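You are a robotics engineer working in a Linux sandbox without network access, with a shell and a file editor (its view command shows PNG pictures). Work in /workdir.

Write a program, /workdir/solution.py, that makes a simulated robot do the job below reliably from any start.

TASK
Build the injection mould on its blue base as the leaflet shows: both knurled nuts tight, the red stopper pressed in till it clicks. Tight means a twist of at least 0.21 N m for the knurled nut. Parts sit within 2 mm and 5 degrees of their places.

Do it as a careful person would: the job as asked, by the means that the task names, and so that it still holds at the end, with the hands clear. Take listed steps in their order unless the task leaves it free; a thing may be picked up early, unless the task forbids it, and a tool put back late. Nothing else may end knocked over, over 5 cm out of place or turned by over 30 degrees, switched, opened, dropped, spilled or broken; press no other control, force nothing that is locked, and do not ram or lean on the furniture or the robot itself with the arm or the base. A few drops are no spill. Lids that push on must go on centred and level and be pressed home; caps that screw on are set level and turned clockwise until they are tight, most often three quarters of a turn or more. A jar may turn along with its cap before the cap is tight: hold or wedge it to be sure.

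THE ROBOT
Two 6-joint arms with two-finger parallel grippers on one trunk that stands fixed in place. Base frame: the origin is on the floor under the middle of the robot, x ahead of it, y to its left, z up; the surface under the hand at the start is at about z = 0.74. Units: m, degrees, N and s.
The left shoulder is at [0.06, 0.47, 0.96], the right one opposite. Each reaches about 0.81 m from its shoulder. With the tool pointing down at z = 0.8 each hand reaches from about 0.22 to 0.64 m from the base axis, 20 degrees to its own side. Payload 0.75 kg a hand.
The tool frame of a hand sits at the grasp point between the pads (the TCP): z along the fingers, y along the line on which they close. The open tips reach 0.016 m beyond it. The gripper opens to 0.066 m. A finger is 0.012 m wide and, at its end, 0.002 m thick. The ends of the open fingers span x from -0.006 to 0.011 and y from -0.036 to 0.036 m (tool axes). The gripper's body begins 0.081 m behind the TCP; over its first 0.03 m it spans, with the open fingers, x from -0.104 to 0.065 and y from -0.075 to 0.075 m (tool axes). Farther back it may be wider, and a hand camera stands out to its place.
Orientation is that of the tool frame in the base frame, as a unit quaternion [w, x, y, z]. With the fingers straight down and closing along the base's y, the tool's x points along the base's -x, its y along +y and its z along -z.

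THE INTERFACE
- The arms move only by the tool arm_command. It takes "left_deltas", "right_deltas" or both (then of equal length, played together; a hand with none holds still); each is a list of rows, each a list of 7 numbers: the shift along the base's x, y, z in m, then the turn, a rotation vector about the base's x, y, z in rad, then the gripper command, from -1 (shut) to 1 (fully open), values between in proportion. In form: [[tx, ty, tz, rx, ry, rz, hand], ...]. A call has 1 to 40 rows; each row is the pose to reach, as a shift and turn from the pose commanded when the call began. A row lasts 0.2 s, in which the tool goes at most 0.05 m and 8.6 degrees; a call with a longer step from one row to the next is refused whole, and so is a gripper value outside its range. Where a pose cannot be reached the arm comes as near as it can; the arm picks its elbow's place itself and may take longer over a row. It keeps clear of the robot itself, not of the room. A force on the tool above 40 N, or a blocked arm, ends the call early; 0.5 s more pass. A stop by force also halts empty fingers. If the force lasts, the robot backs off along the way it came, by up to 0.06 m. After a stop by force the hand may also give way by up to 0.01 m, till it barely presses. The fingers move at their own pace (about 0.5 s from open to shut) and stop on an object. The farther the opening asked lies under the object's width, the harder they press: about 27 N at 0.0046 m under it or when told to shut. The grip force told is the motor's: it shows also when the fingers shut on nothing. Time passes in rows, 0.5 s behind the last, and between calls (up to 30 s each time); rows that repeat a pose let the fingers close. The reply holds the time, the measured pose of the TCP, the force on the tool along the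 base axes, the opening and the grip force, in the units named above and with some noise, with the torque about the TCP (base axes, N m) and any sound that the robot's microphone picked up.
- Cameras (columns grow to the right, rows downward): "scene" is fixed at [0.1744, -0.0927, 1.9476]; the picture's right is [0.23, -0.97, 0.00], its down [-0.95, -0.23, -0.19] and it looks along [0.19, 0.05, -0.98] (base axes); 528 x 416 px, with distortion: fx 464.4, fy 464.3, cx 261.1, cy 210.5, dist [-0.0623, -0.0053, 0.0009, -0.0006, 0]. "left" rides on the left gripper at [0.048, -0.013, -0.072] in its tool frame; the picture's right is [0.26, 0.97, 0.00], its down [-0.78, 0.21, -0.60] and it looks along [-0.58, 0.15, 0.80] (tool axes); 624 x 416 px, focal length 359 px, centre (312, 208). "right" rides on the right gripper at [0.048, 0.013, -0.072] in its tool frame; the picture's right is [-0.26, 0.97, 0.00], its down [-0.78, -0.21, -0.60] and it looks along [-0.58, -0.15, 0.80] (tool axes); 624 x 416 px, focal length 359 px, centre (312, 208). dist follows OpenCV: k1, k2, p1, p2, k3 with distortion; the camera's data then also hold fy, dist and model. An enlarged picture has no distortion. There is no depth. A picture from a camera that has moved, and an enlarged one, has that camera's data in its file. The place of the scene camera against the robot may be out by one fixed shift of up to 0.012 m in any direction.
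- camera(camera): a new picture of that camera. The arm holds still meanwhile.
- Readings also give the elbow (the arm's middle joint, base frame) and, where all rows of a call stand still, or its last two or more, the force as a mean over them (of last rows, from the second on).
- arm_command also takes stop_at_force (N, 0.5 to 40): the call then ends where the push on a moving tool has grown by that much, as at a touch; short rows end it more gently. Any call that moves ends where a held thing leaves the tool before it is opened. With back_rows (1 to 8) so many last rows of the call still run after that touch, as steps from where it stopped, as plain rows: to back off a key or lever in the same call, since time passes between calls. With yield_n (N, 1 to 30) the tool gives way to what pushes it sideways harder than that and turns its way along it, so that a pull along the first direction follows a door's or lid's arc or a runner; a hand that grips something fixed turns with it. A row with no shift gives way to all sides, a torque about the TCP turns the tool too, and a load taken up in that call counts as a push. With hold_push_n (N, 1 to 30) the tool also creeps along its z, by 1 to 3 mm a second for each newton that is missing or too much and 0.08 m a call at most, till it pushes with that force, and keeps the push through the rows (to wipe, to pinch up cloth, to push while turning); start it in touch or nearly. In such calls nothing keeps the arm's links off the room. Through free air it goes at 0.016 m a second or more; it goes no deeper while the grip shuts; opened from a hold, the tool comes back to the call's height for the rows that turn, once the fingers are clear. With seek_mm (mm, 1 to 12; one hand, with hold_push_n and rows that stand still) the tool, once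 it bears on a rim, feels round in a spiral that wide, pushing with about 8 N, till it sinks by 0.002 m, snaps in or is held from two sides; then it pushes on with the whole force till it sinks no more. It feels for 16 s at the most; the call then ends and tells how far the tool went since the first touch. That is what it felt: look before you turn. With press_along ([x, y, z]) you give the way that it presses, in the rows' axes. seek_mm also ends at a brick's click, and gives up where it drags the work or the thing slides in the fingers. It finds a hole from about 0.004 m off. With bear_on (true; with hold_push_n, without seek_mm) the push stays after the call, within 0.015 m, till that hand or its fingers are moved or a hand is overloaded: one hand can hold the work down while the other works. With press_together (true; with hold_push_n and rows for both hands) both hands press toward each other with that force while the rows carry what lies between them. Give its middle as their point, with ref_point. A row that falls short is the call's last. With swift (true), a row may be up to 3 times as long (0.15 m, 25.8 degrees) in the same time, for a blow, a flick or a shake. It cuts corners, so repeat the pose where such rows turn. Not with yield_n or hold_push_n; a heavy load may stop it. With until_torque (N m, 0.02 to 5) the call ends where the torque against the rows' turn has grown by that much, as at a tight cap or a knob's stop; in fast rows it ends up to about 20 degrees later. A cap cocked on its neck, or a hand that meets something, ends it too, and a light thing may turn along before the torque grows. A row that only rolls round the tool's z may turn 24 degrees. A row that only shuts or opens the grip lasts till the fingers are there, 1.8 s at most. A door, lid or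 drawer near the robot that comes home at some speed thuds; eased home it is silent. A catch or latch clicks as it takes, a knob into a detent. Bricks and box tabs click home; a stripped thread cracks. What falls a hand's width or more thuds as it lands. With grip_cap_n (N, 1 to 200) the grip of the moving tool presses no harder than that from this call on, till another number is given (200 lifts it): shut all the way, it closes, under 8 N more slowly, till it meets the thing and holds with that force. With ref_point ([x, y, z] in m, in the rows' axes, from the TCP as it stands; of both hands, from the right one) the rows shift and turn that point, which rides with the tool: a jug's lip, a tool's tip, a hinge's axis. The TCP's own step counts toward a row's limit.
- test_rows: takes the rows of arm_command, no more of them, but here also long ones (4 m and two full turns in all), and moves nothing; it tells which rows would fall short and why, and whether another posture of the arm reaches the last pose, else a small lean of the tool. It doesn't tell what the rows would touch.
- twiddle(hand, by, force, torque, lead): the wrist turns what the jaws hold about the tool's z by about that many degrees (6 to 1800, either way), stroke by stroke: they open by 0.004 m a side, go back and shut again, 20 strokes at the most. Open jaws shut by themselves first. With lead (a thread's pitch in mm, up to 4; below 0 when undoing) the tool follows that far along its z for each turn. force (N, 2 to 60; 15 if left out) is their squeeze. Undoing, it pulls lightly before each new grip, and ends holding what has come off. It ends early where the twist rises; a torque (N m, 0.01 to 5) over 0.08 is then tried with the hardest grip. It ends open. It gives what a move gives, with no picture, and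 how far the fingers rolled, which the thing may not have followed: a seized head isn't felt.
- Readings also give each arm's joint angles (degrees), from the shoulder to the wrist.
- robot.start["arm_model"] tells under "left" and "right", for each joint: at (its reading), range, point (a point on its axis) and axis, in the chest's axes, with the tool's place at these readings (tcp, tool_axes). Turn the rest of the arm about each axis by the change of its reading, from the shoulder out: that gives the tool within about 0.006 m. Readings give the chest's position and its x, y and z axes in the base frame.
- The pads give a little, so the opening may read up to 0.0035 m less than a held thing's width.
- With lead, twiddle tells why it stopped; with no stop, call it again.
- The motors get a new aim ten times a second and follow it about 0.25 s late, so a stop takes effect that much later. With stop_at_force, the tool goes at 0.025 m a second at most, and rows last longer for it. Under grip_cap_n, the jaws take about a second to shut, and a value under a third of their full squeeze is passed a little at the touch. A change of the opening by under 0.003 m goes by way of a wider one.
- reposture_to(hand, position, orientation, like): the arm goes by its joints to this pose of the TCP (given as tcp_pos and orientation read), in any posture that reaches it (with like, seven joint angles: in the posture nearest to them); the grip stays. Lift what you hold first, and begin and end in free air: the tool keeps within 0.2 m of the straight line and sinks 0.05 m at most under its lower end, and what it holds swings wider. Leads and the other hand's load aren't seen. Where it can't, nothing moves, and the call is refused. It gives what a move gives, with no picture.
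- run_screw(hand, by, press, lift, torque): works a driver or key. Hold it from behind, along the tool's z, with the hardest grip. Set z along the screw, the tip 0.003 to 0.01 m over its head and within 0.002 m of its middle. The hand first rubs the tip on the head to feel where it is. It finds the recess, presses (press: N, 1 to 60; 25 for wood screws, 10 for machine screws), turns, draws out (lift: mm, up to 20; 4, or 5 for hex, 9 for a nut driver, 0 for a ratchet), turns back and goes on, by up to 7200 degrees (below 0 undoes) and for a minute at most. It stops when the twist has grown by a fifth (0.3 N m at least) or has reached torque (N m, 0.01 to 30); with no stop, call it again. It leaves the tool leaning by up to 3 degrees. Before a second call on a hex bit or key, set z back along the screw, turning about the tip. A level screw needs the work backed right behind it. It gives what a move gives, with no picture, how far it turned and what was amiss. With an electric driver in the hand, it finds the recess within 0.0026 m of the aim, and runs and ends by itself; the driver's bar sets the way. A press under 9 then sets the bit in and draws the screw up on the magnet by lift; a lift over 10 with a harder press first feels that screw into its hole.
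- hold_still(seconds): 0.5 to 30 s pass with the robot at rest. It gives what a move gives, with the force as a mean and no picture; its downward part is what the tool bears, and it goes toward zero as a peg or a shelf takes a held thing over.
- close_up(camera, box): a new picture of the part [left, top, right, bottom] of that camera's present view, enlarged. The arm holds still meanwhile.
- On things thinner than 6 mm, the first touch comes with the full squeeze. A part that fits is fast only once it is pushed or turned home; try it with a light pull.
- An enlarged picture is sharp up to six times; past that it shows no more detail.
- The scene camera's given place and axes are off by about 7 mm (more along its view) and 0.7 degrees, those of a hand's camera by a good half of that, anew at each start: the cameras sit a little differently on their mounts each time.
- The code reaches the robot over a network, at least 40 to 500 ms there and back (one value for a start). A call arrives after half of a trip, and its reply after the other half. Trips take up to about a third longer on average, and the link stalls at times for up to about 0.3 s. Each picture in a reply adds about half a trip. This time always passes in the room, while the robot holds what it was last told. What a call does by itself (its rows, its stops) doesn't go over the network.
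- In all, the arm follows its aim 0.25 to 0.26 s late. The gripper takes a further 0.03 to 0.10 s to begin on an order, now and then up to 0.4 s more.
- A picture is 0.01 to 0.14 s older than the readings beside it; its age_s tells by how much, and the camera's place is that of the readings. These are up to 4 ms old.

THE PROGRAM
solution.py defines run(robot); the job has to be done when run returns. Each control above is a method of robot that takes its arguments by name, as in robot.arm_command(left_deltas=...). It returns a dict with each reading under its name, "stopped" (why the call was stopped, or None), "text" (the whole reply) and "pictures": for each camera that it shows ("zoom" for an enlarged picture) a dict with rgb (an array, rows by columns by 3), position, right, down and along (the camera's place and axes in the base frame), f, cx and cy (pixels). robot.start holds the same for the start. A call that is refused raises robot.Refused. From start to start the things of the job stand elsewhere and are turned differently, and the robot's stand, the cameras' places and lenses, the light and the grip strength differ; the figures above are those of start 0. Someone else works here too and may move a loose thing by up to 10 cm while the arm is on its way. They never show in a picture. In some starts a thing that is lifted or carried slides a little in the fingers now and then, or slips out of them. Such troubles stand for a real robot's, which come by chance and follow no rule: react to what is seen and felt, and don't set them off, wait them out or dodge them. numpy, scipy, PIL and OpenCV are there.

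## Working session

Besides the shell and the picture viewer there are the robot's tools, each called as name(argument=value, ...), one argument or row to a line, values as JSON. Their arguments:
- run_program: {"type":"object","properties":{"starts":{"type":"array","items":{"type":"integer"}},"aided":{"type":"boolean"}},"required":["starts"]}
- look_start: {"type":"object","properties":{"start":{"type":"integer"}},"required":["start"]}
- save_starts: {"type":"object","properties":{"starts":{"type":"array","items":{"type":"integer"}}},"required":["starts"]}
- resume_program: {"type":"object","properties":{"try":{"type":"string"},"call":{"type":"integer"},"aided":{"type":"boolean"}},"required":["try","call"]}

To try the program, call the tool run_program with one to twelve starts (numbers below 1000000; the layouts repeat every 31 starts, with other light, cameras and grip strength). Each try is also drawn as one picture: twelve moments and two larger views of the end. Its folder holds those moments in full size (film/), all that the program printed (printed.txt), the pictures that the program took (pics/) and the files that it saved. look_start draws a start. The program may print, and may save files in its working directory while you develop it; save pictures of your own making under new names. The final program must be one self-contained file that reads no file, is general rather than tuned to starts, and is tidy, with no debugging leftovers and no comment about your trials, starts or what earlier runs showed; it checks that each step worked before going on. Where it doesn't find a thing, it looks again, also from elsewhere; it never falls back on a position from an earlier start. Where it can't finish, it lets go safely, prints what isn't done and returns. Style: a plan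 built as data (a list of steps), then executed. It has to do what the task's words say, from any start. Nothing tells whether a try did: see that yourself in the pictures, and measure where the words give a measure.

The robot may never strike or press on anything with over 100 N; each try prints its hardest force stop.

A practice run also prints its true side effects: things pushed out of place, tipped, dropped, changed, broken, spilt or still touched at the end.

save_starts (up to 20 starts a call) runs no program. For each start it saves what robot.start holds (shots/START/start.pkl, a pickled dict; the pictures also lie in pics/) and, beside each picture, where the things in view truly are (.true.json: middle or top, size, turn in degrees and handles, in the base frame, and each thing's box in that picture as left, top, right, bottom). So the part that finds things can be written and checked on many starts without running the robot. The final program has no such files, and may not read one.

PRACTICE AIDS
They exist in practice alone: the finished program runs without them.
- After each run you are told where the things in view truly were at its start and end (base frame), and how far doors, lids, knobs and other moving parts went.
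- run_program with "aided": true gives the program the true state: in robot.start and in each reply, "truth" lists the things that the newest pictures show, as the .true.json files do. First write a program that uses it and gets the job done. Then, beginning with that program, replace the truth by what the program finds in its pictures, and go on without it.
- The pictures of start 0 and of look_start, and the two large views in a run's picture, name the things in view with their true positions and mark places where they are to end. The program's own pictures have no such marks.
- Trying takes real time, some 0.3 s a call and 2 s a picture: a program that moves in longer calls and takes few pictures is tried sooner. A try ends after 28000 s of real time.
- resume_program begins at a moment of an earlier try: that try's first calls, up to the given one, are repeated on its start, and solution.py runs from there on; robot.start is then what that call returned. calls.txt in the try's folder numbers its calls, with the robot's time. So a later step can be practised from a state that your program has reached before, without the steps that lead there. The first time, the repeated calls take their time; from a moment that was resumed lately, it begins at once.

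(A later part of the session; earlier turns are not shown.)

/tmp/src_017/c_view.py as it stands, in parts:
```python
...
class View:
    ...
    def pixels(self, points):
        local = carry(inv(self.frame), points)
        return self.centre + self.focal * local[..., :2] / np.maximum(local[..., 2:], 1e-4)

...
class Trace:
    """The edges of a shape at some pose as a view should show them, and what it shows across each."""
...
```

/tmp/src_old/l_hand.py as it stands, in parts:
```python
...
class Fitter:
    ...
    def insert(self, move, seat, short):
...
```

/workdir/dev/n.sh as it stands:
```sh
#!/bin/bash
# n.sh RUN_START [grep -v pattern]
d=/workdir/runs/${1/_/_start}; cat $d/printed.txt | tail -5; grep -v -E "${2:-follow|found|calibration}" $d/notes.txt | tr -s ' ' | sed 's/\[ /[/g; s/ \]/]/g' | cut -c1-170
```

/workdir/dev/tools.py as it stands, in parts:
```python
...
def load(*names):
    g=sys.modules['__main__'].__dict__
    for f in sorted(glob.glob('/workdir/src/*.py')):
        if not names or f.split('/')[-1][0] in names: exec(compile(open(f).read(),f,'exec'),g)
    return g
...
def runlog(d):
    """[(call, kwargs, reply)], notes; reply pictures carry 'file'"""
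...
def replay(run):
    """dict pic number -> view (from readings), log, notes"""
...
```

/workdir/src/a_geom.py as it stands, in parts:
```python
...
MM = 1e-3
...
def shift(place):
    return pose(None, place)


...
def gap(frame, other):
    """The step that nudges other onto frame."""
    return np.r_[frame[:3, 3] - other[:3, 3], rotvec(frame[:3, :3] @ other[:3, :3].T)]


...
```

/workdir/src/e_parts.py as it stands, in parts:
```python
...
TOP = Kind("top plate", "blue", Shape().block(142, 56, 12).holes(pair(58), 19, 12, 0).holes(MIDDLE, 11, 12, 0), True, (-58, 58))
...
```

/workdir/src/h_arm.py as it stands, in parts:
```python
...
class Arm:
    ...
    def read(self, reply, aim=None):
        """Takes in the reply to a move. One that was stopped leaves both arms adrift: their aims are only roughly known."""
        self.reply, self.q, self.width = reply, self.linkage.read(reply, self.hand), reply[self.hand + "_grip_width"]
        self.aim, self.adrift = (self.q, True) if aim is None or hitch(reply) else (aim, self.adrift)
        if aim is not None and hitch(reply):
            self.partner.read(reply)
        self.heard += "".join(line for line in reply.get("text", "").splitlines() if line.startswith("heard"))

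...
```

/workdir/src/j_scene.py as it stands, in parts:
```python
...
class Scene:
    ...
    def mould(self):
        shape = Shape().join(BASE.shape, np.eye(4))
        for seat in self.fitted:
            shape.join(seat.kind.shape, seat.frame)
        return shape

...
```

View /workdir/runs/026_start47/film.png

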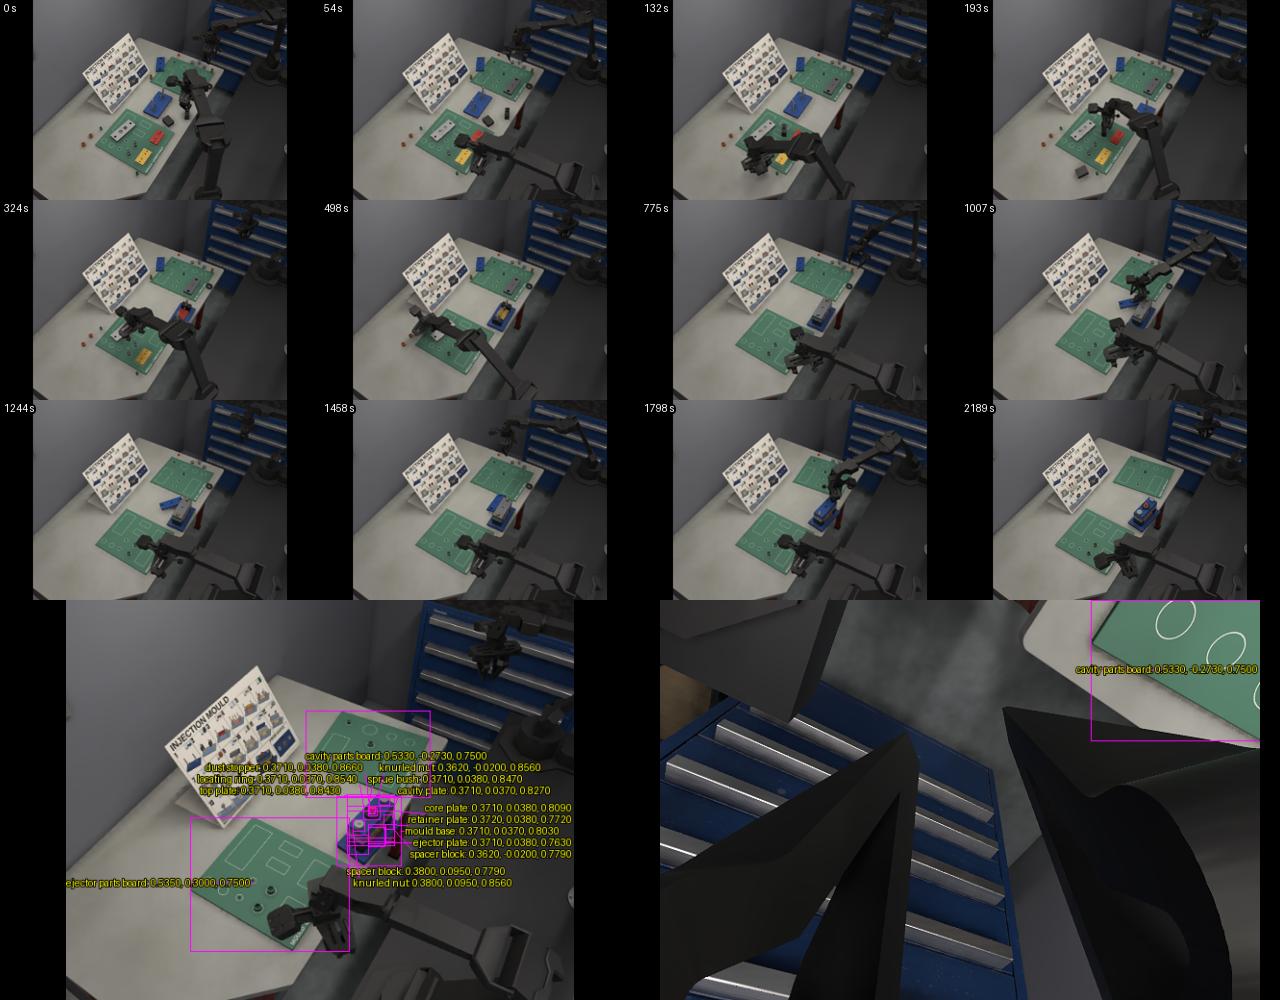

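```bash
cd /workdir; grep -E " c(41[4-9]|42[0-7]|47[6-9]|48[0-7]|49[6-9]|500) " runs/026_start47/notes.txt | tr -s ' ' | cut -c1-190; python3 dev/v.py 026_47 100 109 113 114 185 252; grep -E "top plate" runs/026_start41/notes.txt | head -20 | cut -c1-150
```

```text
 811.0 c414 p99 mould 0.56 41.47 [-0.66 -0.58 -1.89 -0.08 0.2 -0.11]
 811.0 c414 p99 seated guide bush 0.62 [-0.19 0.35 0.22 -0.6 -0.11 -0. ]
 811.0 c414 p99 TRUE guide bush [58.03 0.57] [ 77. 108.] 0 188.00
 811.0 c414 p99 TRUE guide bush [-58.06 -1.57] [ 77. 108.] 0 94.00
 811.0 c414 p99 STEP put the top plate on the bushes 1
 811.0 c414 p99 drag 148 2.77
 817.0 c415 p99 follow right 20 miss [0.2 1.5 2.6] [ 0.09 -0.03 -0.44 -0.09 0.45 -0.05] F [-5.1, -0.8, 0.9] w 0.0 
 817.0 c416 p100 confirm top plate 0.84 [-0.84 -1.59 0.51 -0.57 0.02 -0.23]
 819.2 c417 p100 follow right 5 miss [ 0.7 -0.4 0.4] [-0. 0.08 -0.28 -0.34 0.15 0.21] F [2.3, 0.2, 2.8] w 0.0 
 819.2 c417 p100 settled 1.00 [ 0.6 -0.42 0.39 -0.19 0.08 -0.08]
 821.1 c418 p100 follow right 5 miss [1.5 0.2 5.5] [-0.02 -0.56 0.21 0.09 -0.18 -0.11] F [-1.3, -0.6, 3.9] w 0.0 
 822.7 c419 p100 follow right 4 miss [2. 0.8 5.5] [-0.03 -0.4 -0.05 0.3 -0.13 -0.2 ] F [-4.2, -1.0, 5.5] w 0.0 
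 822.7 c419 p100 TROUBLE Trouble('the fingers did not get down at the top plate')
 824.6 c420 p100 follow right 5 miss [-0.3 0.4 1.3] [ 0.02 -0.42 0.71 0.39 -0.6 -0.38] F [5.0, 1.0, -2.9] w 0.0 
 824.6 c420 p100 STEP put the top plate on the bushes 2
 824.6 c420 p100 drag 210 2.76
 829.9 c421 p100 follow right 17 miss [ 2.6 -0.1 5.2] [-0.09 -0.4 0.12 -0.61 -0.5 0.67] F [-0.1, -0.4, 1.4] w 0.0 
 831.2 c423 p101 confirm top plate 0.78 [-0.26 -0.71 -0.75 0.17 -0.4 0.07]
 834.8 c425 p101 follow right 6 miss [-1.7 -0.9 -2.5] [-0.01 -0.12 0.64 -0.08 -0.18 0.27] F [-3.7, -2.1, 1.1] w 0.0 
 834.8 c425 p101 settled 1.00 [-1.76 -0.84 -2.41 0.05 0.3 -0.02]
 836.7 c426 p101 follow right 5 miss [3. 1.2 6.3] [ 0. -0.14 -0.71 -0.08 0.2 0.01] F [-5.3, -2.9, 5.7] w 0.0 
 838.4 c427 p101 follow right 4 miss [3.4 1.4 6.4] [ 0. -0.26 -0.33 -0.63 -0.34 0.22] F [3.3, 0.4, 5.7] w 0.0 
 838.4 c427 p101 TROUBLE Trouble('the fingers did not get down at the top plate')
 934.1 c476 p108 follow right 5 miss [-0.8 0.3 -0.6] [ 0.03 -0.03 0.13 0.07 0.07 0.08] F [4.5, 1.3, -2.9] w 0.0 
 934.1 c476 p108 STEP put the top plate on the bushes 10
 934.1 c476 p108 drag 252 3.90
 938.2 c477 p108 follow right 10 miss [ 0.5 -1.5 -0. ] [-0.12 -0.16 0.36 -0.05 -0.29 -0.29] F [-7.8, -3.8, 1.1] w 0.0 
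 939.4 c479 p109 confirm top plate 0.75 [ 0.07 -0.26 -0.31 0.29 -0.47 0.05]
 942.9 c481 p109 follow right 5 miss [-1. -0.5 -1. ] [-0. -0.15 0.46 -0.02 -0.14 -0.02] F [1.5, 0.1, 1.6] w 0.0 
 942.9 c481 p109 settled 1.00 [-0.96 -0.44 -1. -0.1 0.17 0.17]
 944.7 c482 p109 follow right 5 miss [ 1.1 -0. 4. ] [-0.01 -0.4 0.16 -0.15 -0.12 0.1 ] F [-8.0, -4.1, 2.3] w 0.0 
 946.3 c483 p109 follow right 3 miss [1.7 0.7 4. ] [-0. -0.17 -0.31 0.02 0.03 -0.02] F [-8.0, -2.9, 4.3] w 0.0 
 950.9 c484 p109 follow right 19 miss [2.7 3.3 6.1] [ 0.24 -0.47 -0.1 -0.18 -0.44 0.33] F [6.7, 2.9, -1.4] w 0.0 
 952.8 c485 p109 follow right 5 miss [3.3 4.5 5.7] [ 0.23 -0.33 -0.26 0.54 -0.58 -0.66] F [6.2, 3.1, 3.1] w 0.0 
 953.9 c486 p109 follow right 1 miss [ 0.3 -0. 0. ] [ 0. -0.01 0.07 -0.1 -0.21 0.1 ] F [3.4, 1.0, -1.0] w 0.0 
 953.9 c486 p109 dragged [-74.95 -74.95 0. ] [1.52 1.79 5.72] 62.63
 956.0 c487 p109 follow right 6 miss [-0. 0.6 0.3] [ 0.02 0.03 -0.18 0.24 0.27 -0.28] F [5.9, 2.4, -2.2] w 0.0 
 972.5 c496 p112 gripped top plate 55.70 of 56.00 33.00
 972.5 c496 p112 vantage 5.68 1.23 [-53.03 -53.03 0. ]
 978.7 c497 p112 follow right 26 miss [ 0.9 0.8 -0.5] [ 0.03 0.09 0. -0.11 -0.41 0.15] F [3.7, 5.1, -3.8] w 55.7 
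 978.7 c498 p113 grip top plate 0.83 [ 0.14 -0.66 -0.45 -0.28 0.35 0.21]
 978.7 c499 p114 mould 0.00 0.00 [-4.33 -0.55 -2.21 0. 0. 0. ]
 978.7 c499 p114 TROUBLE Trouble('the mould is not where it was')
 981.4 c500 p114 TROUBLE Trouble('the arm was stopped: stopped in row 6 (right hand): the force on the tool passed its limit at 47 N (the readings are from after the stop); the commanded pos
  69.6 c40 p18 found top plate [ 687.   -265.29  753.85] tilt 0 0.79
 850.7 c423 p105 STEP put the top plate on the bushes 1
 857.2 c425 p106   confirm top plate 0.75 [-0.95  0.58 -1.19  0.06 -0.12  0.14]
 864.2 c429 p106 TROUBLE Trouble('the fingers did not get down at the top plate')
 866.1 c430 p106 STEP put the top plate on the bushes 2
 869.8 c432 p107   confirm top plate 0.84 [-0.29  0.18 -0.18  0.07  0.2   0.08]
 893.4 c444 p109 found top plate [ 617.57 -247.48  753.69] tilt 0 0.66
 893.4 c444 p109 STEP put the top plate on the bushes 3
 893.4 c444 p109   route top plate [0, 1] 5.01 right lean 15 14 slack 27 32 roll 71 -41 tip [ 1.04  0.   -3.36] checked 2 2
 900.3 c446 p110   confirm top plate 0.67 [-1.2  -0.38 -1.58  0.12 -0.23  0.2 ]
 905.7 c449 p110   gripped top plate 55.90 of 56.00 32.60
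 912.5 c451 p111   grip top plate 0.81 [-0.22 -0.14 -0.47 -0.24  0.11  0.05]
 929.6 c461 p113   seated top plate 0.85 [ 0.89 -0.26 -1.52 -0.03 -0.34  0.26]
 929.6 c461 p113   TRUE top plate [0. 0.] [ 97. 109.] 0 0.00
1234.4 c625 p127 STEP put the sprue bush into the top plate 1
1276.4 c642 p134 STEP put the sprue bush into the top plate 2
```

View /tmp/m.png

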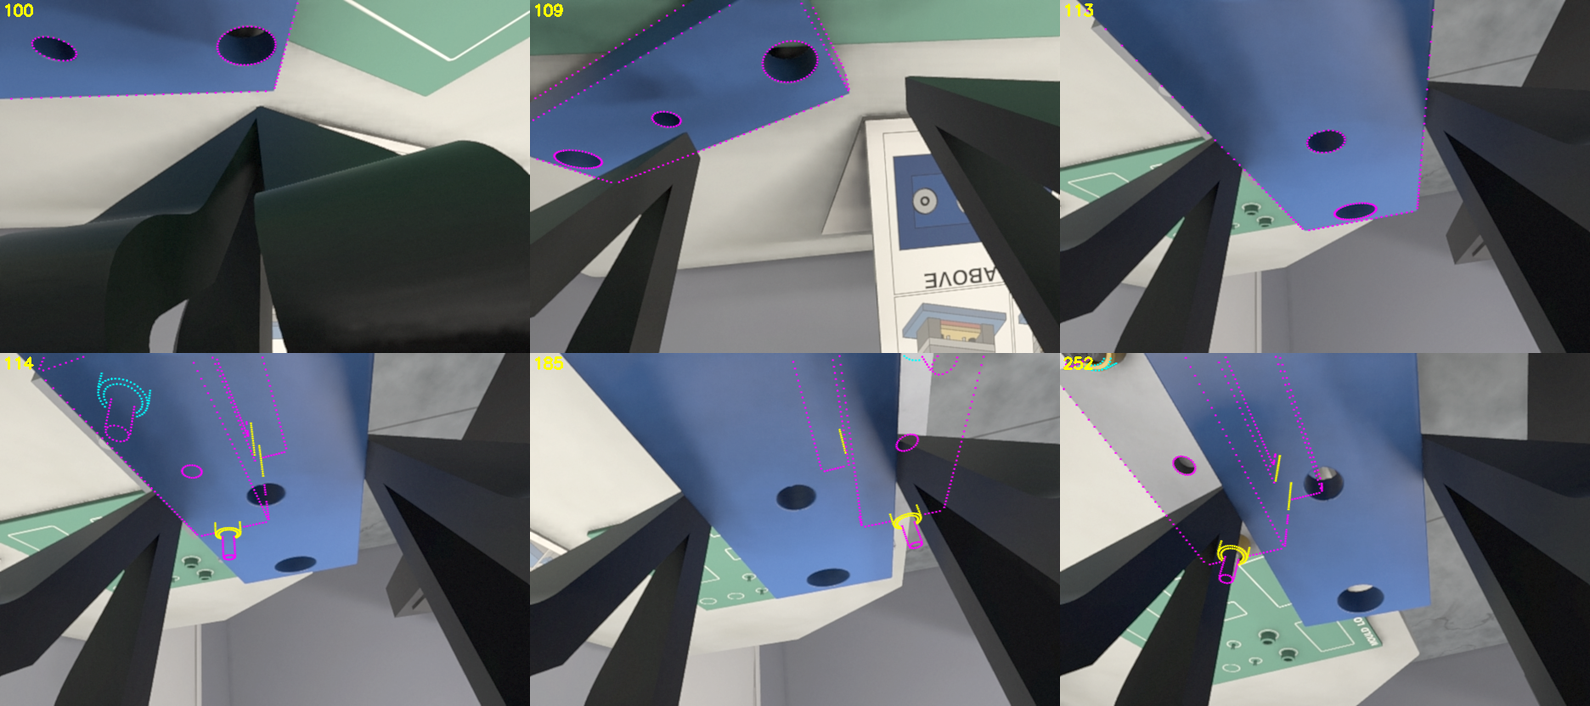

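```bash
cd /workdir; cat src/c_view.py; sed -n 49,62p dev/tools.py; sed -n 120,175p dev/tools.py
```

```text
# ---------------------------------------------------------------- pictures and edge fitting

class View:
    """A picture, the pose of its camera, and the fingers that stand before the lens."""

    def __init__(self, picture, frame, fingers=Shape(), mount=np.eye(4), backdrop=None):
        self.rgb = np.ascontiguousarray(picture["rgb"], np.uint8)
        self.focal = float(picture["f"])
        self.centre = np.array([picture["cx"], picture["cy"]]) - 0.5
        self.size = np.array(self.rgb.shape[1::-1])
        self.frame, self.fingers, self.mount, self.backdrop, self.masks = frame, fingers, mount, backdrop, {}
        self.tone = cv2.GaussianBlur(self.rgb.astype(np.float32) + 25, (0, 0), 0.7)
        self.free = 1 - cv2.dilate(self.silhouette(fingers, frame @ inv(mount)), np.ones((9, 9), np.uint8))

    @property
    def eye(self):
        return self.frame[:3, 3]

    def pixels(self, points):
        local = carry(inv(self.frame), points)
        return self.centre + self.focal * local[..., :2] / np.maximum(local[..., 2:], 1e-4)

    def rays(self, pixels):
        flat = (np.asarray(pixels, float) - self.centre) / self.focal
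        return np.concatenate([flat, np.ones(flat.shape[:-1] + (1,))], -1) @ self.frame[:3, :3].T

    def on_level(self, pixels, z):
        rays = self.rays(pixels)
        return self.eye + rays * (z - self.eye[2]) / np.minimum(rays[..., 2:], -1e-3)

    def holds(self, pixels, border=3):
        return np.all((pixels >= border) & (pixels < self.size - 1 - border), -1)

    def silhouette(self, shape, frame):
        mask = np.zeros(self.rgb.shape[:2], np.uint8)
        for corners in shape.solids():
            corners = carry(frame, corners)
            depths = (corners - self.eye) @ self.frame[:3, 2] - 0.012
            front, back = depths > 0, depths <= 0
            if front.any():
                share = (depths[front, None] / (depths[front, None] - depths[back]))[..., None]
                cuts = corners[front, None] * (1 - share) + corners[back] * share
                fill(mask, self.pixels(np.vstack([corners[front], cuts.reshape(-1, 3)])), 1)
        return mask

    def sample(self, image, pixels):
        pixels = pixels.astype(np.float32)
        return cv2.remap(image, pixels[..., 0], pixels[..., 1], cv2.INTER_LINEAR, borderMode=cv2.BORDER_REPLICATE)


def fill(image, points, value):
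    """Paints the convex hull of the points."""
    points = np.round(np.clip(points, -2e4, 2e4) * 8).astype(np.int32)
    return cv2.fillConvexPoly(image, cv2.convexHull(points), value, shift=3)


def camera_frame(picture):
    axes = np.array([picture["right"], picture["down"], picture["along"]], float).T
    return pose(Rotation.from_matrix(axes).as_matrix(), picture["position"])


class Trace:
    """The edges of a shape at some pose as a view should show them, and what it shows across each."""

    def __init__(self, view, shape, frame, screens=()):
        eye = carry(inv(frame), view.eye)
        rows = shape.outline(eye, view.focal * MM > 2.8 * norm(eye))
        rows = rows[view.holds(view.pixels(carry(frame, rows[:, :3])))]
        for other, place in ((view.fingers, view.frame @ inv(view.mount)), *screens):
            rows = rows[~other.hides(carry(inv(place) @ frame, rows[:, :3]), carry(inv(place), view.eye), 0.8 * MM)]
        rows = rows[~shape.hides(rows[:, :3], eye)]
        points = carry(frame, rows[:, :3])
        self.view, self.local, self.printed = view, rows[:, :3], rows[:, 7] == PRINTED
        self.pixels = view.pixels(points)
        run = (view.pixels(carry(frame, rows[:, :3] + 1e-4 * rows[:, 3:6])) - self.pixels) / 1e-4
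        speed = np.maximum(np.linalg.norm(run, axis=1), 1e-6)
        self.along = run / speed[:, None]
        self.across = self.along[:, ::-1] * [-1, 1]
        self.weight = np.minimum(speed * rows[:, 6] / 5, 1)

    def strengths(self, reach):
        """The edge at each whole pixel from -reach to reach across the outline: as it is, and against the brightness."""
        steps = np.arange(-reach - 3, reach + 4)[None, :, None]
        grid = self.pixels[:, None] + steps * self.across[:, None]
        before, tone, after = (self.view.sample(self.view.tone, grid + k * self.along[:, None]) for k in (-1.3, 0, 1.3))
        tone = (before + tone + after) / 3
        step, slant, red = tone[:, 4:-2] - tone[:, 2:-4], (after - before)[:, 3:-3], tone[..., 0]
        step, slant = np.einsum("ijk,ijk->ij", step, step), np.einsum("ijk,ijk->ij", slant, slant)
        ridge = np.maximum(red[:, 3:-3] - (red[:, 6:] + red[:, :-6]) / 2, 0) ** 2
        plain = np.where(self.printed[:, None], ridge, step)
        return np.sqrt(plain), np.sqrt(np.maximum(plain - 1.5 * slant, 0)) * 3 / (tone[:, 3:-3] @ np.ones(3, np.float32))

    def search(self, reach):
        """Keeps the places and merits of the edges that lie within reach across the outline."""
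        plain, relative = self.strengths(reach + 1)
        left, middle, right, relative = plain[:, :-2], plain[:, 1:-1], plain[:, 2:], relative[:, 1:-1]
        peak = (middle >= left) & (middle > right) & (relative > 0.045)
        self.offsets = np.arange(-reach, reach + 1) + (right - left) / np.maximum(4 * middle - 2 * left - 2 * right, 1e-6) * peak
        nearby = cv2.dilate(relative, np.ones((1, 9), np.uint8))
        self.merits = peak * relative ** 2 / (relative ** 2 + 0.09 ** 2 + (0.3 * nearby) ** 2)

    def misses(self, frame, width):
        """For each point the way in pixels to its likeliest edge, and how far that is to be trusted."""
        moved = ((self.view.pixels(carry(frame, self.local)) - self.pixels) * self.across).sum(1)
        ways = self.offsets - moved[:, None]
        trust = self.merits / (1 + (ways / width) ** 2) ** 2
        best = np.arange(len(ways)), trust.argmax(1)
        return ways[best], trust[best]

    def slopes(self, frame):
        """Pixels across the outline for each component of a nudge of the shape."""
        view = self.view
        points = carry(frame, self.local)
        local = carry(inv(view.frame), points)
        push = np.c_[self.across, -(self.across * local[:, :2]).sum(1) / local[:, 2]] * view.focal / local[:, 2:]
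        push = push @ view.frame[:3, :3].T
        return np.c_[push, np.cross(points - frame[:3, 3], push)]


Fit = namedtuple("Fit", "frame score support information")


def fit(shape, start, views, prior, expected=None, screens=(), reaches=(10, 5, 3)):
    """Pulls a shape onto the edges in the views, tied to the expected pose with the prior information."""
    expected = start if expected is None else expected
    frame, result = start, Fit(start, 0.0, 0.0, np.zeros((6, 6)))
    for reach in reaches:
        traces = [t for t in (Trace(v, shape, frame, screens) for v in views) if len(t.pixels) > 5]
        if not traces:
            return Fit(frame, 0.0, 0.0, np.zeros((6, 6)))
        for trace in traces:
            trace.search(reach)
        for width in reach * np.array([1.0, 0.7, 0.5, 0.4]):
            information, pull = np.zeros((6, 6)), np.zeros(6)
            for trace in traces:
                ways, trust = trace.misses(frame, width)
                slopes = trace.slopes(frame)
                weighted = slopes.T * trust * trace.weight / (0.8 * width) ** 2
                information += weighted @ slopes
                pull += weighted @ ways
            frame = nudge(frame, np.linalg.solve(information + prior, pull - prior @ gap(frame, expected)))
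        support = sum((t.misses(frame, 2.0)[1] * t.weight).sum() for t in traces)
        result = Fit(frame, support / (sum(t.weight.sum() for t in traces) + 2), support, information)
    return result


def slides(shape, frame, view, reach, screens=(), count=1):
    """The shifts square to the line of sight, within reach pixels, that lay most of the outline on edges."""
    trace = Trace(view, shape, frame, screens)
    if len(trace.pixels) < 6:
        return [np.zeros(3)]
    stride = max(1, int(reach / 14))
    span = int(reach * 1.42) + 2
    strength = trace.strengths(span)[1]
    merit = (strength ** 2 / (strength ** 2 + 0.15 ** 2)).astype(np.float32)
    merit = cv2.blur(cv2.dilate(merit, np.ones((1, 2 * stride + 1), np.uint8)), (2 * stride + 1, 1))
    steps = np.arange(-int(reach), int(reach) + 1, stride)
    moves = np.stack(np.meshgrid(steps, steps), -1).reshape(-1, 2)
    index = np.round(trace.across @ moves.T).astype(int) + span
    scores = trace.weight @ np.take_along_axis(merit, index, 1)
    depth = np.mean(carry(inv(view.frame) @ frame, trace.local)[:, 2])
    found = []
    for _ in range(count):
        move = moves[scores.argmax()]
        found.append(view.frame[:3, :2] @ move * depth / view.focal)
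        scores[np.linalg.norm(moves - move, axis=1) < 4 * stride + 2] = -1
    return found


def locate(shape, guess, view, prior, spread, screens=(), count=2):
    """The best fit of a shape that lies within about spread (m) of the guess."""
    reach = min(90, spread * view.focal / norm(guess[:3, 3] - view.eye))
    fits = [fit(shape, shift(way) @ guess, [view], prior, guess, screens, (14, 8, 4, 3))
            for way in slides(shape, guess, view, reach, screens, count)]
    return max(fits, key=lambda f: f.score)
import os
if os.path.exists('/tmp/m.png'): os.remove('/tmp/m.png')
def runlog(d):
    """[(call, kwargs, reply)], notes; reply pictures carry 'file'"""
    if not d.startswith('/'): d='/workdir/runs/'+d
    log,notes=pickle.load(open(d+'/log.pkl','rb'))
    files=sorted([f for f in glob.glob(d+'/pics/*.png') if not f.split('/')[-1].startswith('000_')],key=lambda f:int(f.split('/')[-1].split('_')[0]));k=0
    for n,kw,r in log:
        if isinstance(r,str): continue
        for c,p in r['pictures'].items():
            if n=='start': p['file']=f'{d}/pics/000_{c}.png'
            else: p['file']=files[k] if k<len(files) else None;k+=1
    return log,notes
def rgb(p):
    cv2.putText(im,title,(40,11),0,.42,(0,0,0));return im
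def noted(run,word=''):
    """(text, view, items) of noted pictures; view.screens = the held part"""
    g=sys.modules['__main__'].__dict__;K={k.name:k for k in g['KINDS']}
    log,notes=runlog(run);st=pickle.loads([kw['state'] for c,p,t,kw in notes if kw.get('state')][0])
    P=[];last=log[0][2]
    for c,kw,r in log[1:]:
        if isinstance(r,str): continue
        if 'time_s' in r: last=r
        for p in r['pictures'].values(): P.append((p,kw['camera'],last[kw['camera']+'_grip_width'],last[kw['camera']+'_grasp_force']))
    out=[];held=None
    for c,p,t,kw in notes:
        if 'view' not in kw: continue
        if t.split()[0]=='grip': held=(K[kw['items'][0][0]].shape,g['inv'](kw['view'])@kw['items'][0][1])
        if t.strip().startswith(word):
            pic,h,w,gf=P[p-1];a=st['arms'][h=='right'];tr=g['Shape']();tr.hulls,tr.rods=st['bench'][1:3]
            v=g['View'](rgb(pic),kw['view'],g['finger_solids'](w),a[1],(a[2],tr));v.no=p;v.run=run
            v.screens=[(held[0],kw['view']@held[1])] if gf>5 and held and t.split()[0]!='grip' else []
            out.append((t.strip(),v,kw['items']))
    return out
def topmap(sc,marks=(),k=900):
    g=sys.modules['__main__'].__dict__;im=np.full((int(.62*k),int(1.3*k),3),230,np.uint8)
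    P=lambda p:np.c_[(.68-np.atleast_2d(p)[:,1])*k,(.84-np.atleast_2d(p)[:,0])*k]
    C=dict(blue=(40,70,200),red=(220,30,30),orange=(240,140,0),yellow=(210,190,0),green=(0,110,0),black=(30,30,30),steel=(130,130,140))
    cv2.polylines(im,[P(g['carry'](sc.bench.frame,[(.45,-.495,0),(-.209,-.495,0),(-.209,.488,0),(.02,.72,0)])).astype(int)],False,(0,0,0))
    for sh,f,c in [(sc.bench.trays.blocks(),np.eye(4),(150,200,160))]+[(*x,(255,255,255)) for x in sc.fixtures]+[(kd.shape,f,C[kd.paint]) for kd,f in sc.parts()]:
        for s in sh.solids(): g['fill'](im,P(g['carry'](f,s)),c)
    for m in marks: cv2.circle(im,tuple(P(m)[0].astype(int)),3,(255,0,255),-1)
    return im
def replay(run):
    """dict pic number -> view (from readings), log, notes"""
    g=sys.modules['__main__'].__dict__;log,notes=runlog(run);st=pickle.loads([kw['state'] for c,p,t,kw in notes if kw.get('state')][0])
    s0=st.get('start') or log[0][2];S={h:g['Sight'](s0,h) for h in('left','right')};tr=g['Shape'](*st['bench'][1:3])
    for h,a in zip(S,st['arms']): S[h].linkage.errors,S[h].mount,S[h].backdrop=a[0],a[1],(a[2],tr)
    V={};last=log[0][2]
    for k,(c,kw,r) in enumerate(log[1:],1):
        if isinstance(r,str): continue
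        if 'time_s' in r: last=r
        for p in r['pictures'].values():
            h=kw['camera'];V[len(V)+1]=lambda p=p,h=h,last=last,load=0:S[h].view(g['Shot'](rgb(p),S[h].linkage.read(last,h),last[h+'_grip_width']),load)
    return V,log,notes
```

```bash
cd /workdir; sed -i "s/lambda p=p,h=h,last=last,load=0:S\[h\].view(g\['Shot'\](rgb(p),S\[h\].linkage.read(last,h),last\[h+'_grip_width'\]),load)/lambda p=p,h=h,last=last:S[h].view(g['Shot'](rgb(p),S[h].linkage.read(last,h),last[h+'_grip_width']))/" dev/tools.py
cat >> dev/tools.py <<'E'
def fitter_at(run,call):
    """offline Fitter with the last state noted at or before that call, arms at that call's readings"""
    g=sys.modules['__main__'].__dict__;log,notes=runlog(run);S=pickle.loads([kw['state'] for c,p,t,kw in notes if kw.get('state') and c<=call][-1])
    class R: start=dict(log[0][2])
    R.start['pictures']={h:dict(p,rgb=np.zeros((416,624,3),np.uint8)) for h,p in R.start['pictures'].items()}
    K={k.name:k for k in g['KINDS']};f=g['Fitter'](R);f.arms=g['both_arms'](R);now=[r for n,k,r in log[:call+1] if not isinstance(r,str) and 'time_s' in r][-1]
    frame,hulls,rods,pins=S['bench'];f.scene=s=g['Scene'](g['Bench'](frame,g['Shape'](hulls,rods),pins),S['leaflet'])
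    for a,(e,m,b,adrift,opening,aim,q,w) in zip(f.arms,S['arms']):
        a.linkage.errors,a.sight.mount,a.sight.backdrop,a.opening=e,m,(b,s.bench.trays),opening;a.read(now)
    s.base,s.placed=S['base'],S['placed'];seats=[s.act.keywords['seat'] for s in g['PLAN'] if hasattr(s.act,'keywords')]
    s.fitted=[k for n,x,*_ in S['fitted'] for k in seats if (k.kind.name,k.x)==(n,x)]
    s.loose,s.missing=([g['Part'](K[n],*r) for n,*r in S[k]] for k in('loose','missing'))
    return f,log,notes
E
cat > /tmp/t.py <<'E'
import sys;sys.path.insert(0,'dev')
from tools import *
load()
f,log,notes=fitter_at('026_start47',499);arm=f.arms[1];sc=f.scene
V,_,_=replay('026_start47');v=V[114]()
held=[kw for c,p,t,kw in notes if c==498][0]['items'][0][1]
for d in [0*X,.003*X,-.003*X,.003*Y,-.003*Y]:
    t=Trace(v,sc.mould(),shift(d)@sc.base,[(TOP.shape,held)]);print(len(t.pixels),t.weight.sum(),t.pixels.round()[:8].tolist())
print(gap(held,sc.base)/MM)
E
OMP_NUM_THREADS=1 python3 /tmp/t.py; grep -h -A4 vantage runs/02[456]*/notes.txt | grep -E "vantage|mould|grip " | tr -s ' ' | awk '/vantage/{v=$5" "$6} / grip /{n=$5} /mould/{if(v!="" && $6<45) print n,v,"->",$5,$6; v=""}' | sort | head -50
```

```text
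24 23.363948131311076 [[43.0, 38.0], [52.0, 46.0], [61.0, 55.0], [69.0, 63.0], [77.0, 70.0], [84.0, 78.0], [91.0, 85.0], [98.0, 91.0]]
42 35.099752074515536 [[104.0, 96.0], [103.0, 98.0], [103.0, 101.0], [104.0, 104.0], [107.0, 107.0], [111.0, 110.0], [116.0, 111.0], [120.0, 112.0]]
0 0.0 []
24 23.02760625184226 [[51.0, 45.0], [59.0, 54.0], [68.0, 62.0], [75.0, 70.0], [83.0, 77.0], [90.0, 84.0], [97.0, 91.0], [104.0, 97.0]]
24 23.688220039005778 [[35.0, 29.0], [44.0, 39.0], [53.0, 47.0], [62.0, 56.0], [70.0, 64.0], [78.0, 71.0], [85.0, 79.0], [92.0, 86.0]]
[-51.218 -52.482  89.958  -2.456  -1.935  -4.573]
core 5.67 0.71 -> 0.64 44.54
core 5.67 2.27 -> 0.48 16.53
ejector 1.32 0.61 -> 0.68 41.22
ejector 1.44 0.64 -> 0.63 33.87
spacer 0.62 0.62 -> 0.57 37.35
spacer 0.86 0.86 -> 0.77 38.38
spacer 1.10 1.00 -> 0.52 20.82
top 5.68 0.60 -> 0.51 40.32
top 5.68 0.74 -> 0.51 29.30
top 5.68 0.92 -> 0.16 7.65
top 5.68 1.06 -> 0.12 6.03
top 5.68 1.23 -> 0.00 0.00
top 5.68 1.32 -> 0.75 34.54
top 5.68 1.40 -> 0.00 0.00
```

```bash
cd /workdir; dev/n.sh 026_44 'follow|calibration|roll|settled|found' | awk '/core plate on the pill/{f=1} /first core insert/{f=0} f' | cut -c1-130; dev/n.sh 026_47 'follow|calibration|roll|vantage|found' | awk '/lay the cavity/{f=1} /first guide bush/{f=0} f' | cut -c1-130;  dev/n.sh 026_41 'follow|calibration|roll|vantage|found' | awk '/lay the cavity/{f=1} /first guide bush/{f=0} f' | cut -c1-130
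```

```text
 580.6 c289 p70 STEP put the core plate on the pillars 1
 586.0 c291 p71 confirm core plate 0.72 [-0.05 -1.35 -1.19 -0.99 -0.08 -0.19]
 593.0 c295 p71 gripped core plate 55.90 of 56.00 28.70
 593.0 c295 p71 vantage 5.67 0.84 [75. 0. 0.]
 597.6 c297 p72 grip core plate 0.79 [0.15 -0.1 0.14 -0.49 1.29 -0.16]
 597.6 c298 p73 mould 0.67 121.23 [-0.11 -1.02 -3. 0.14 0.29 -0.27]
 605.2 c301 p73 sunk 119 [-1.13 -0.1 116.4] OK
 609.1 c303 p73 sunk 100 [0.26 0.55 97.43] OK
 613.1 c305 p73 sunk 80 [0.37 0.27 78.85] OK
 615.3 c306 p73 sunk 57.80 [0.59 0.38 63.86] BLOCKED
 617.0 c308 p74 grip core plate 0.83 [-0.02 0.01 0.04 0.04 0.27 0.01]
 617.0 c309 p75 mould 0.29 34.99 [0.17 -0.07 -0.11 0.04 0.08 0.2]
 619.3 c310 p75 sunk 57.80 [0.46 0.38 64.06] BLOCKED
 622.8 c312 p75 sunk 57.80 [0.46 0.21 63.94] BLOCKED
 626.4 c314 p75 sunk 57.80 [0.6 0.2 64.28] BLOCKED
 628.0 c316 p76 grip core plate 0.84 [0.02 -0.01 -0.07 -0.05 0.2 0.01]
 628.0 c317 p77 mould 0.30 31.63 [0.05 0.19 0.08 0.02 0.14 0.09]
 630.3 c318 p77 sunk 57.80 [0.59 0.16 64.04] BLOCKED
 633.8 c320 p77 sunk 57.80 [0.42 0.11 64.13] BLOCKED
 637.3 c322 p77 sunk 57.80 [0.62 0.03 64.16] BLOCKED
 639.0 c324 p78 grip core plate 0.85 [0.01 0. -0.03 -0.12 0.35 0.02]
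 639.0 c325 p79 mould 0.31 41.37 [0.13 0.52 0.11 0. 0.12 0.05]
 641.3 c326 p79 sunk 57.80 [0.63 0.28 63.9] BLOCKED
 644.9 c328 p79 sunk 57.80 [0.5 0.21 64.11] BLOCKED
 648.4 c330 p79 sunk 57.80 [0.37 0.35 64.05] BLOCKED
 650.0 c332 p80 grip core plate 0.85 [0.01 -0. 0.01 -0.09 0.47 0.06]
 650.0 c333 p81 mould 0.34 44.79 [0.27 0.27 0.28 -0. 0.11 0.05]
 652.4 c334 p81 sunk 57.80 [0.59 0.08 64.07] BLOCKED
 655.9 c336 p81 sunk 57.80 [0.53 0.35 64.14] BLOCKED
 659.4 c338 p81 sunk 57.80 [0.24 0.1 64.03] BLOCKED
 661.1 c340 p82 grip core plate 0.85 [0. -0.01 -0.05 0.1 0.46 -0.04]
 661.1 c341 p83 mould 0.36 39.32 [0.04 0.49 0.05 0.02 0.14 0.03]
 661.1 c341 p83 TROUBLE Trouble('the core plate does not go in')
 666.8 c343 p84 grip core plate 0.81 [0.01 -0. -0.02 -0.05 0. 0.02]
 674.1 c348 p85 confirm core plate 0.87 [1.3 -0.67 -0.3 0.07 0.12 -0.04]
 674.1 c348 p85 STEP put the core plate on the pillars 2
 676.9 c350 p86 confirm core plate 0.87 [0.33 0.18 0.02 0.05 -0.08 0.02]
 684.1 c354 p86 gripped core plate 55.90 of 56.00 28.80
 684.1 c354 p86 vantage 5.67 0.69 [-35.36 -35.36 0.]
 690.6 c356 p87 grip core plate 0.81 [-0.11 -0.1 0.34 0.01 -0.07 0.1]
 690.6 c357 p88 mould 0.71 59.18 [0.35 0.79 0.07 0.11 -0.09 0.05]
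 696.9 c359 p88 sunk 119 [-0.92 1.63 115.19] OK
 700.9 c361 p88 sunk 100 [0.05 0.59 98.8] OK
 705.0 c363 p88 sunk 80 [-0.07 0.35 79.43] OK
 707.3 c364 p88 sunk 57.80 [-0.02 -0.05 60.67] OK
 712.5 c368 p89 mould 0.64 79.47 [0.5 0.19 0. -0.04 -0.12 0.09]
 712.5 c368 p89 seated core plate 0.84 [-0.02 0.44 0.18 0.13 -0. 0.02]
 712.5 c368 p89 TRUE core plate [0.02 1.] [61. 77.] 0 180.00
 627.4 c309 p71 STEP lay the cavity plate on the core plate 1
 638.5 c312 p72 confirm cavity plate 0.79 [0.97 -0.58 -0.74 -0.52 -0.07 -0.17]
 640.7 c313 p72 settled 1.00 [-0.01 -1.15 -1.14 -0.07 0.24 0.04]
 644.4 c315 p72 gripped cavity plate 55.90 of 56.00 32.70
 649.0 c317 p73 grip cavity plate 0.76 [0.17 -0.59 0.21 0.16 0.12 0.03]
 649.0 c318 p74 mould 0.62 45.91 [1.24 3.06 -1.33 -0.26 -0.11 -0.36]
 656.6 c321 p74 sunk 119 [-0.31 -0.5 116.35] OK
 661.2 c323 p74 sunk 80 [0.8 1.58 78.94] OK
 662.8 c324 p74 sunk 73.80 [0.93 1.57 76.02] OK
 664.3 c326 p75 grip cavity plate 0.70 [0.01 0.01 -0.01 -0.02 0.58 -0.06]
 664.3 c327 p76 mould 0.50 19.92 [-0.08 -0.2 -0.39 -0.03 -0. 0.01]
 672.6 c333 p76 settled 1.23 [0.04 0.15 1.2 -0.16 -0.18 -0.03]
 672.6 c333 p76 hover [0.07 0.13 80.22] [-0. -0. -0.]
 677.8 c337 p77 mould 0.65 29.80 [0.17 -1.19 -0.73 -0.1 -0.16 0.07]
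 677.8 c337 p77 seated cavity plate 0.77 [1.59 0.36 -1.17 0.1 0.09 -0.11]
 677.8 c337 p77 TROUBLE Trouble('the cavity plate does not sit right')
 677.8 c337 p77 STEP lay the cavity plate on the core plate 2
 688.2 c340 p78 confirm cavity plate 0.68 [-1.35 -2.67 1.61 0.12 -0.17 0.34]
 688.2 c341 p79 mould 0.68 38.49 [-1.43 -1.01 0.15 -0. 0.06 0.32]
 690.7 c342 p79 settled 1.00 [-0.36 0.59 0.62 -0. 0.27 -0.07]
 694.1 c344 p79 gripped cavity plate 55.70 of 56.00 32.50
 694.1 c345 p80 grip cavity plate 0.86 [-0.09 0.27 -2.61 -0.07 -0.11 -0.1]
 695.9 c346 p80 sunk 73.80 [-0.73 -0. 76.88] OK
 697.4 c348 p81 grip cavity plate 0.85 [0. -0. -0.01 0.02 -0.03 0.02]
 697.4 c349 p82 mould 0.79 20.67 [0.18 -0.07 -0.02 0. -0.01 -0.01]
 700.4 c351 p82 settled 1.05 [-0.04 -0.31 -0.23 -0.13 -0.25 -0.14]
 700.4 c351 p82 hover [0.15 -0.96 79.65] [0.15 -0.63 -0.]
 705.4 c355 p83 mould 0.67 56.55 [-0.42 0.34 -0.11 -0.06 0.1 0.14]
 705.4 c355 p83 seated cavity plate 0.78 [-1.09 -0.37 0.89 0.39 -0.71 -0.16]
 705.4 c355 p83 TROUBLE Trouble('the cavity plate does not sit right')
 705.4 c355 p83 STEP lay the cavity plate on the core plate 3
 708.0 c357 p84 confirm cavity plate 0.67 [0.63 -0.54 -0.65 -0.57 -0.37 -0.23]
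 708.0 c358 p85 mould 0.72 38.96 [0.37 -0.17 0.16 -0.06 0.08 -0.04]
 710.5 c359 p85 settled 1.00 [-0.43 -0.08 0.12 0.32 0.01 -0.13]
 714.3 c361 p85 gripped cavity plate 55.90 of 56.00 32.40
 714.3 c362 p86 grip cavity plate 0.86 [0.16 0.25 -0.17 -0.08 -0.04 0.09]
 716.0 c363 p86 sunk 73.80 [-0.05 -1.31 76.74] OK
 717.4 c365 p87 grip cavity plate 0.85 [0. 0. -0.01 0.03 -0.06 0.]
 717.4 c366 p88 mould 0.78 24.03 [-0.13 -0.26 -0.04 0.01 -0.04 -0.09]
 719.2 c367 p88 settled 1.00 [0.15 -0.03 1.3 0.12 -0.05 0.08]
 719.2 c367 p88 hover [0.2 -0.34 81.03] [0.04 -0.33 -0.]
 724.3 c371 p89 mould 0.65 51.84 [-0.22 0.46 -0.16 -0.05 0.12 0.13]
 724.3 c371 p89 seated cavity plate 0.82 [-0.71 -0.28 -0.07 -0.08 -0.15 0.03]
 724.3 c371 p89 TRUE cavity plate [-1. 0.03] [77. 97.] 0 0.00
 694.9 c341 p85 STEP lay the cavity plate on the core plate 1
 705.8 c344 p86 confirm cavity plate 0.81 [-1.54 -0.03 -0.59 -0.32 -0.09 -0.04]
 708.0 c345 p86 settled 1.00 [-0.54 0.52 -0.03 0.21 0.11 0.17]
 711.8 c347 p86 gripped cavity plate 55.90 of 56.00 33.60
 716.4 c349 p87 grip cavity plate 0.79 [0.08 -0.11 0.16 0.11 -0.04 0.03]
 716.4 c350 p88 mould 0.67 54.66 [-1.57 0.76 -0.92 -0.24 -0.02 -0.22]
 724.1 c353 p88 sunk 119 [0.17 1.04 118.24] OK
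 728.6 c355 p88 sunk 80 [0.61 -0.04 78.6] OK
 730.4 c356 p88 sunk 73.80 [1.21 0.78 77.64] OK
 731.9 c358 p89 grip cavity plate 0.77 [0.02 -0. 0.01 0.02 0.28 -0.02]
 731.9 c359 p90 mould 0.47 20.22 [0.33 -0.51 -0.11 0.03 0.01 -0.12]
 735.4 c361 p90 settled 1.05 [0.02 -0.11 -1.73 -0.19 -0.25 0.04]
 735.4 c361 p90 hover [0.07 -0.14 78.91] [-0. -0. -0.]
 740.5 c365 p91 mould 0.63 48.13 [0.19 -1.06 0.31 0.02 0.11 0.32]
 740.5 c365 p91 seated cavity plate 0.79 [0.86 -0.11 -0.06 -0.07 0.04 -0.35]
 740.5 c365 p91 TROUBLE Trouble('the cavity plate does not sit right')
 740.5 c365 p91 STEP lay the cavity plate on the core plate 2
 751.0 c368 p92 confirm cavity plate 0.67 [1.05 0.57 -1.32 0.28 -0.03 0.11]
 751.0 c369 p93 mould 0.64 34.18 [1.33 1.33 0.08 0.24 -0.11 0.04]
 753.5 c370 p93 settled 1.00 [-0.02 -0.68 0.04 -0.18 -0.28 -0.3]
 757.2 c372 p93 gripped cavity plate 55.90 of 56.00 32.90
 757.2 c373 p94 grip cavity plate 0.82 [-0.08 0.28 -0.15 -0.02 -0.03 -0.24]
 758.5 c374 p94 sunk 73.80 [-0.53 0.74 75.89] OK
 760.0 c376 p95 grip cavity plate 0.82 [0.01 0. -0.01 -0.01 0.01 0.]
 760.0 c377 p96 mould 0.52 27.05 [-0.25 -0.15 -0.09 0.01 -0.06 -0.1]
 764.5 c380 p96 settled 1.09 [-0.08 0.11 -1.78 0.13 -0.05 -0.2]
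 764.5 c380 p96 hover [-0.1 -0.21 77.11] [-0.03 -0.34 -0.]
 769.6 c384 p97 mould 0.64 50.47 [-0.19 -0.31 -0.87 0.14 -0. 0.12]
 769.6 c384 p97 seated cavity plate 0.71 [-0.29 0.18 -0.14 -0.02 -0.22 -0.3]
 769.6 c384 p97 TRUE cavity plate [1.03 0.97] [77. 97.] 0 0.00
```

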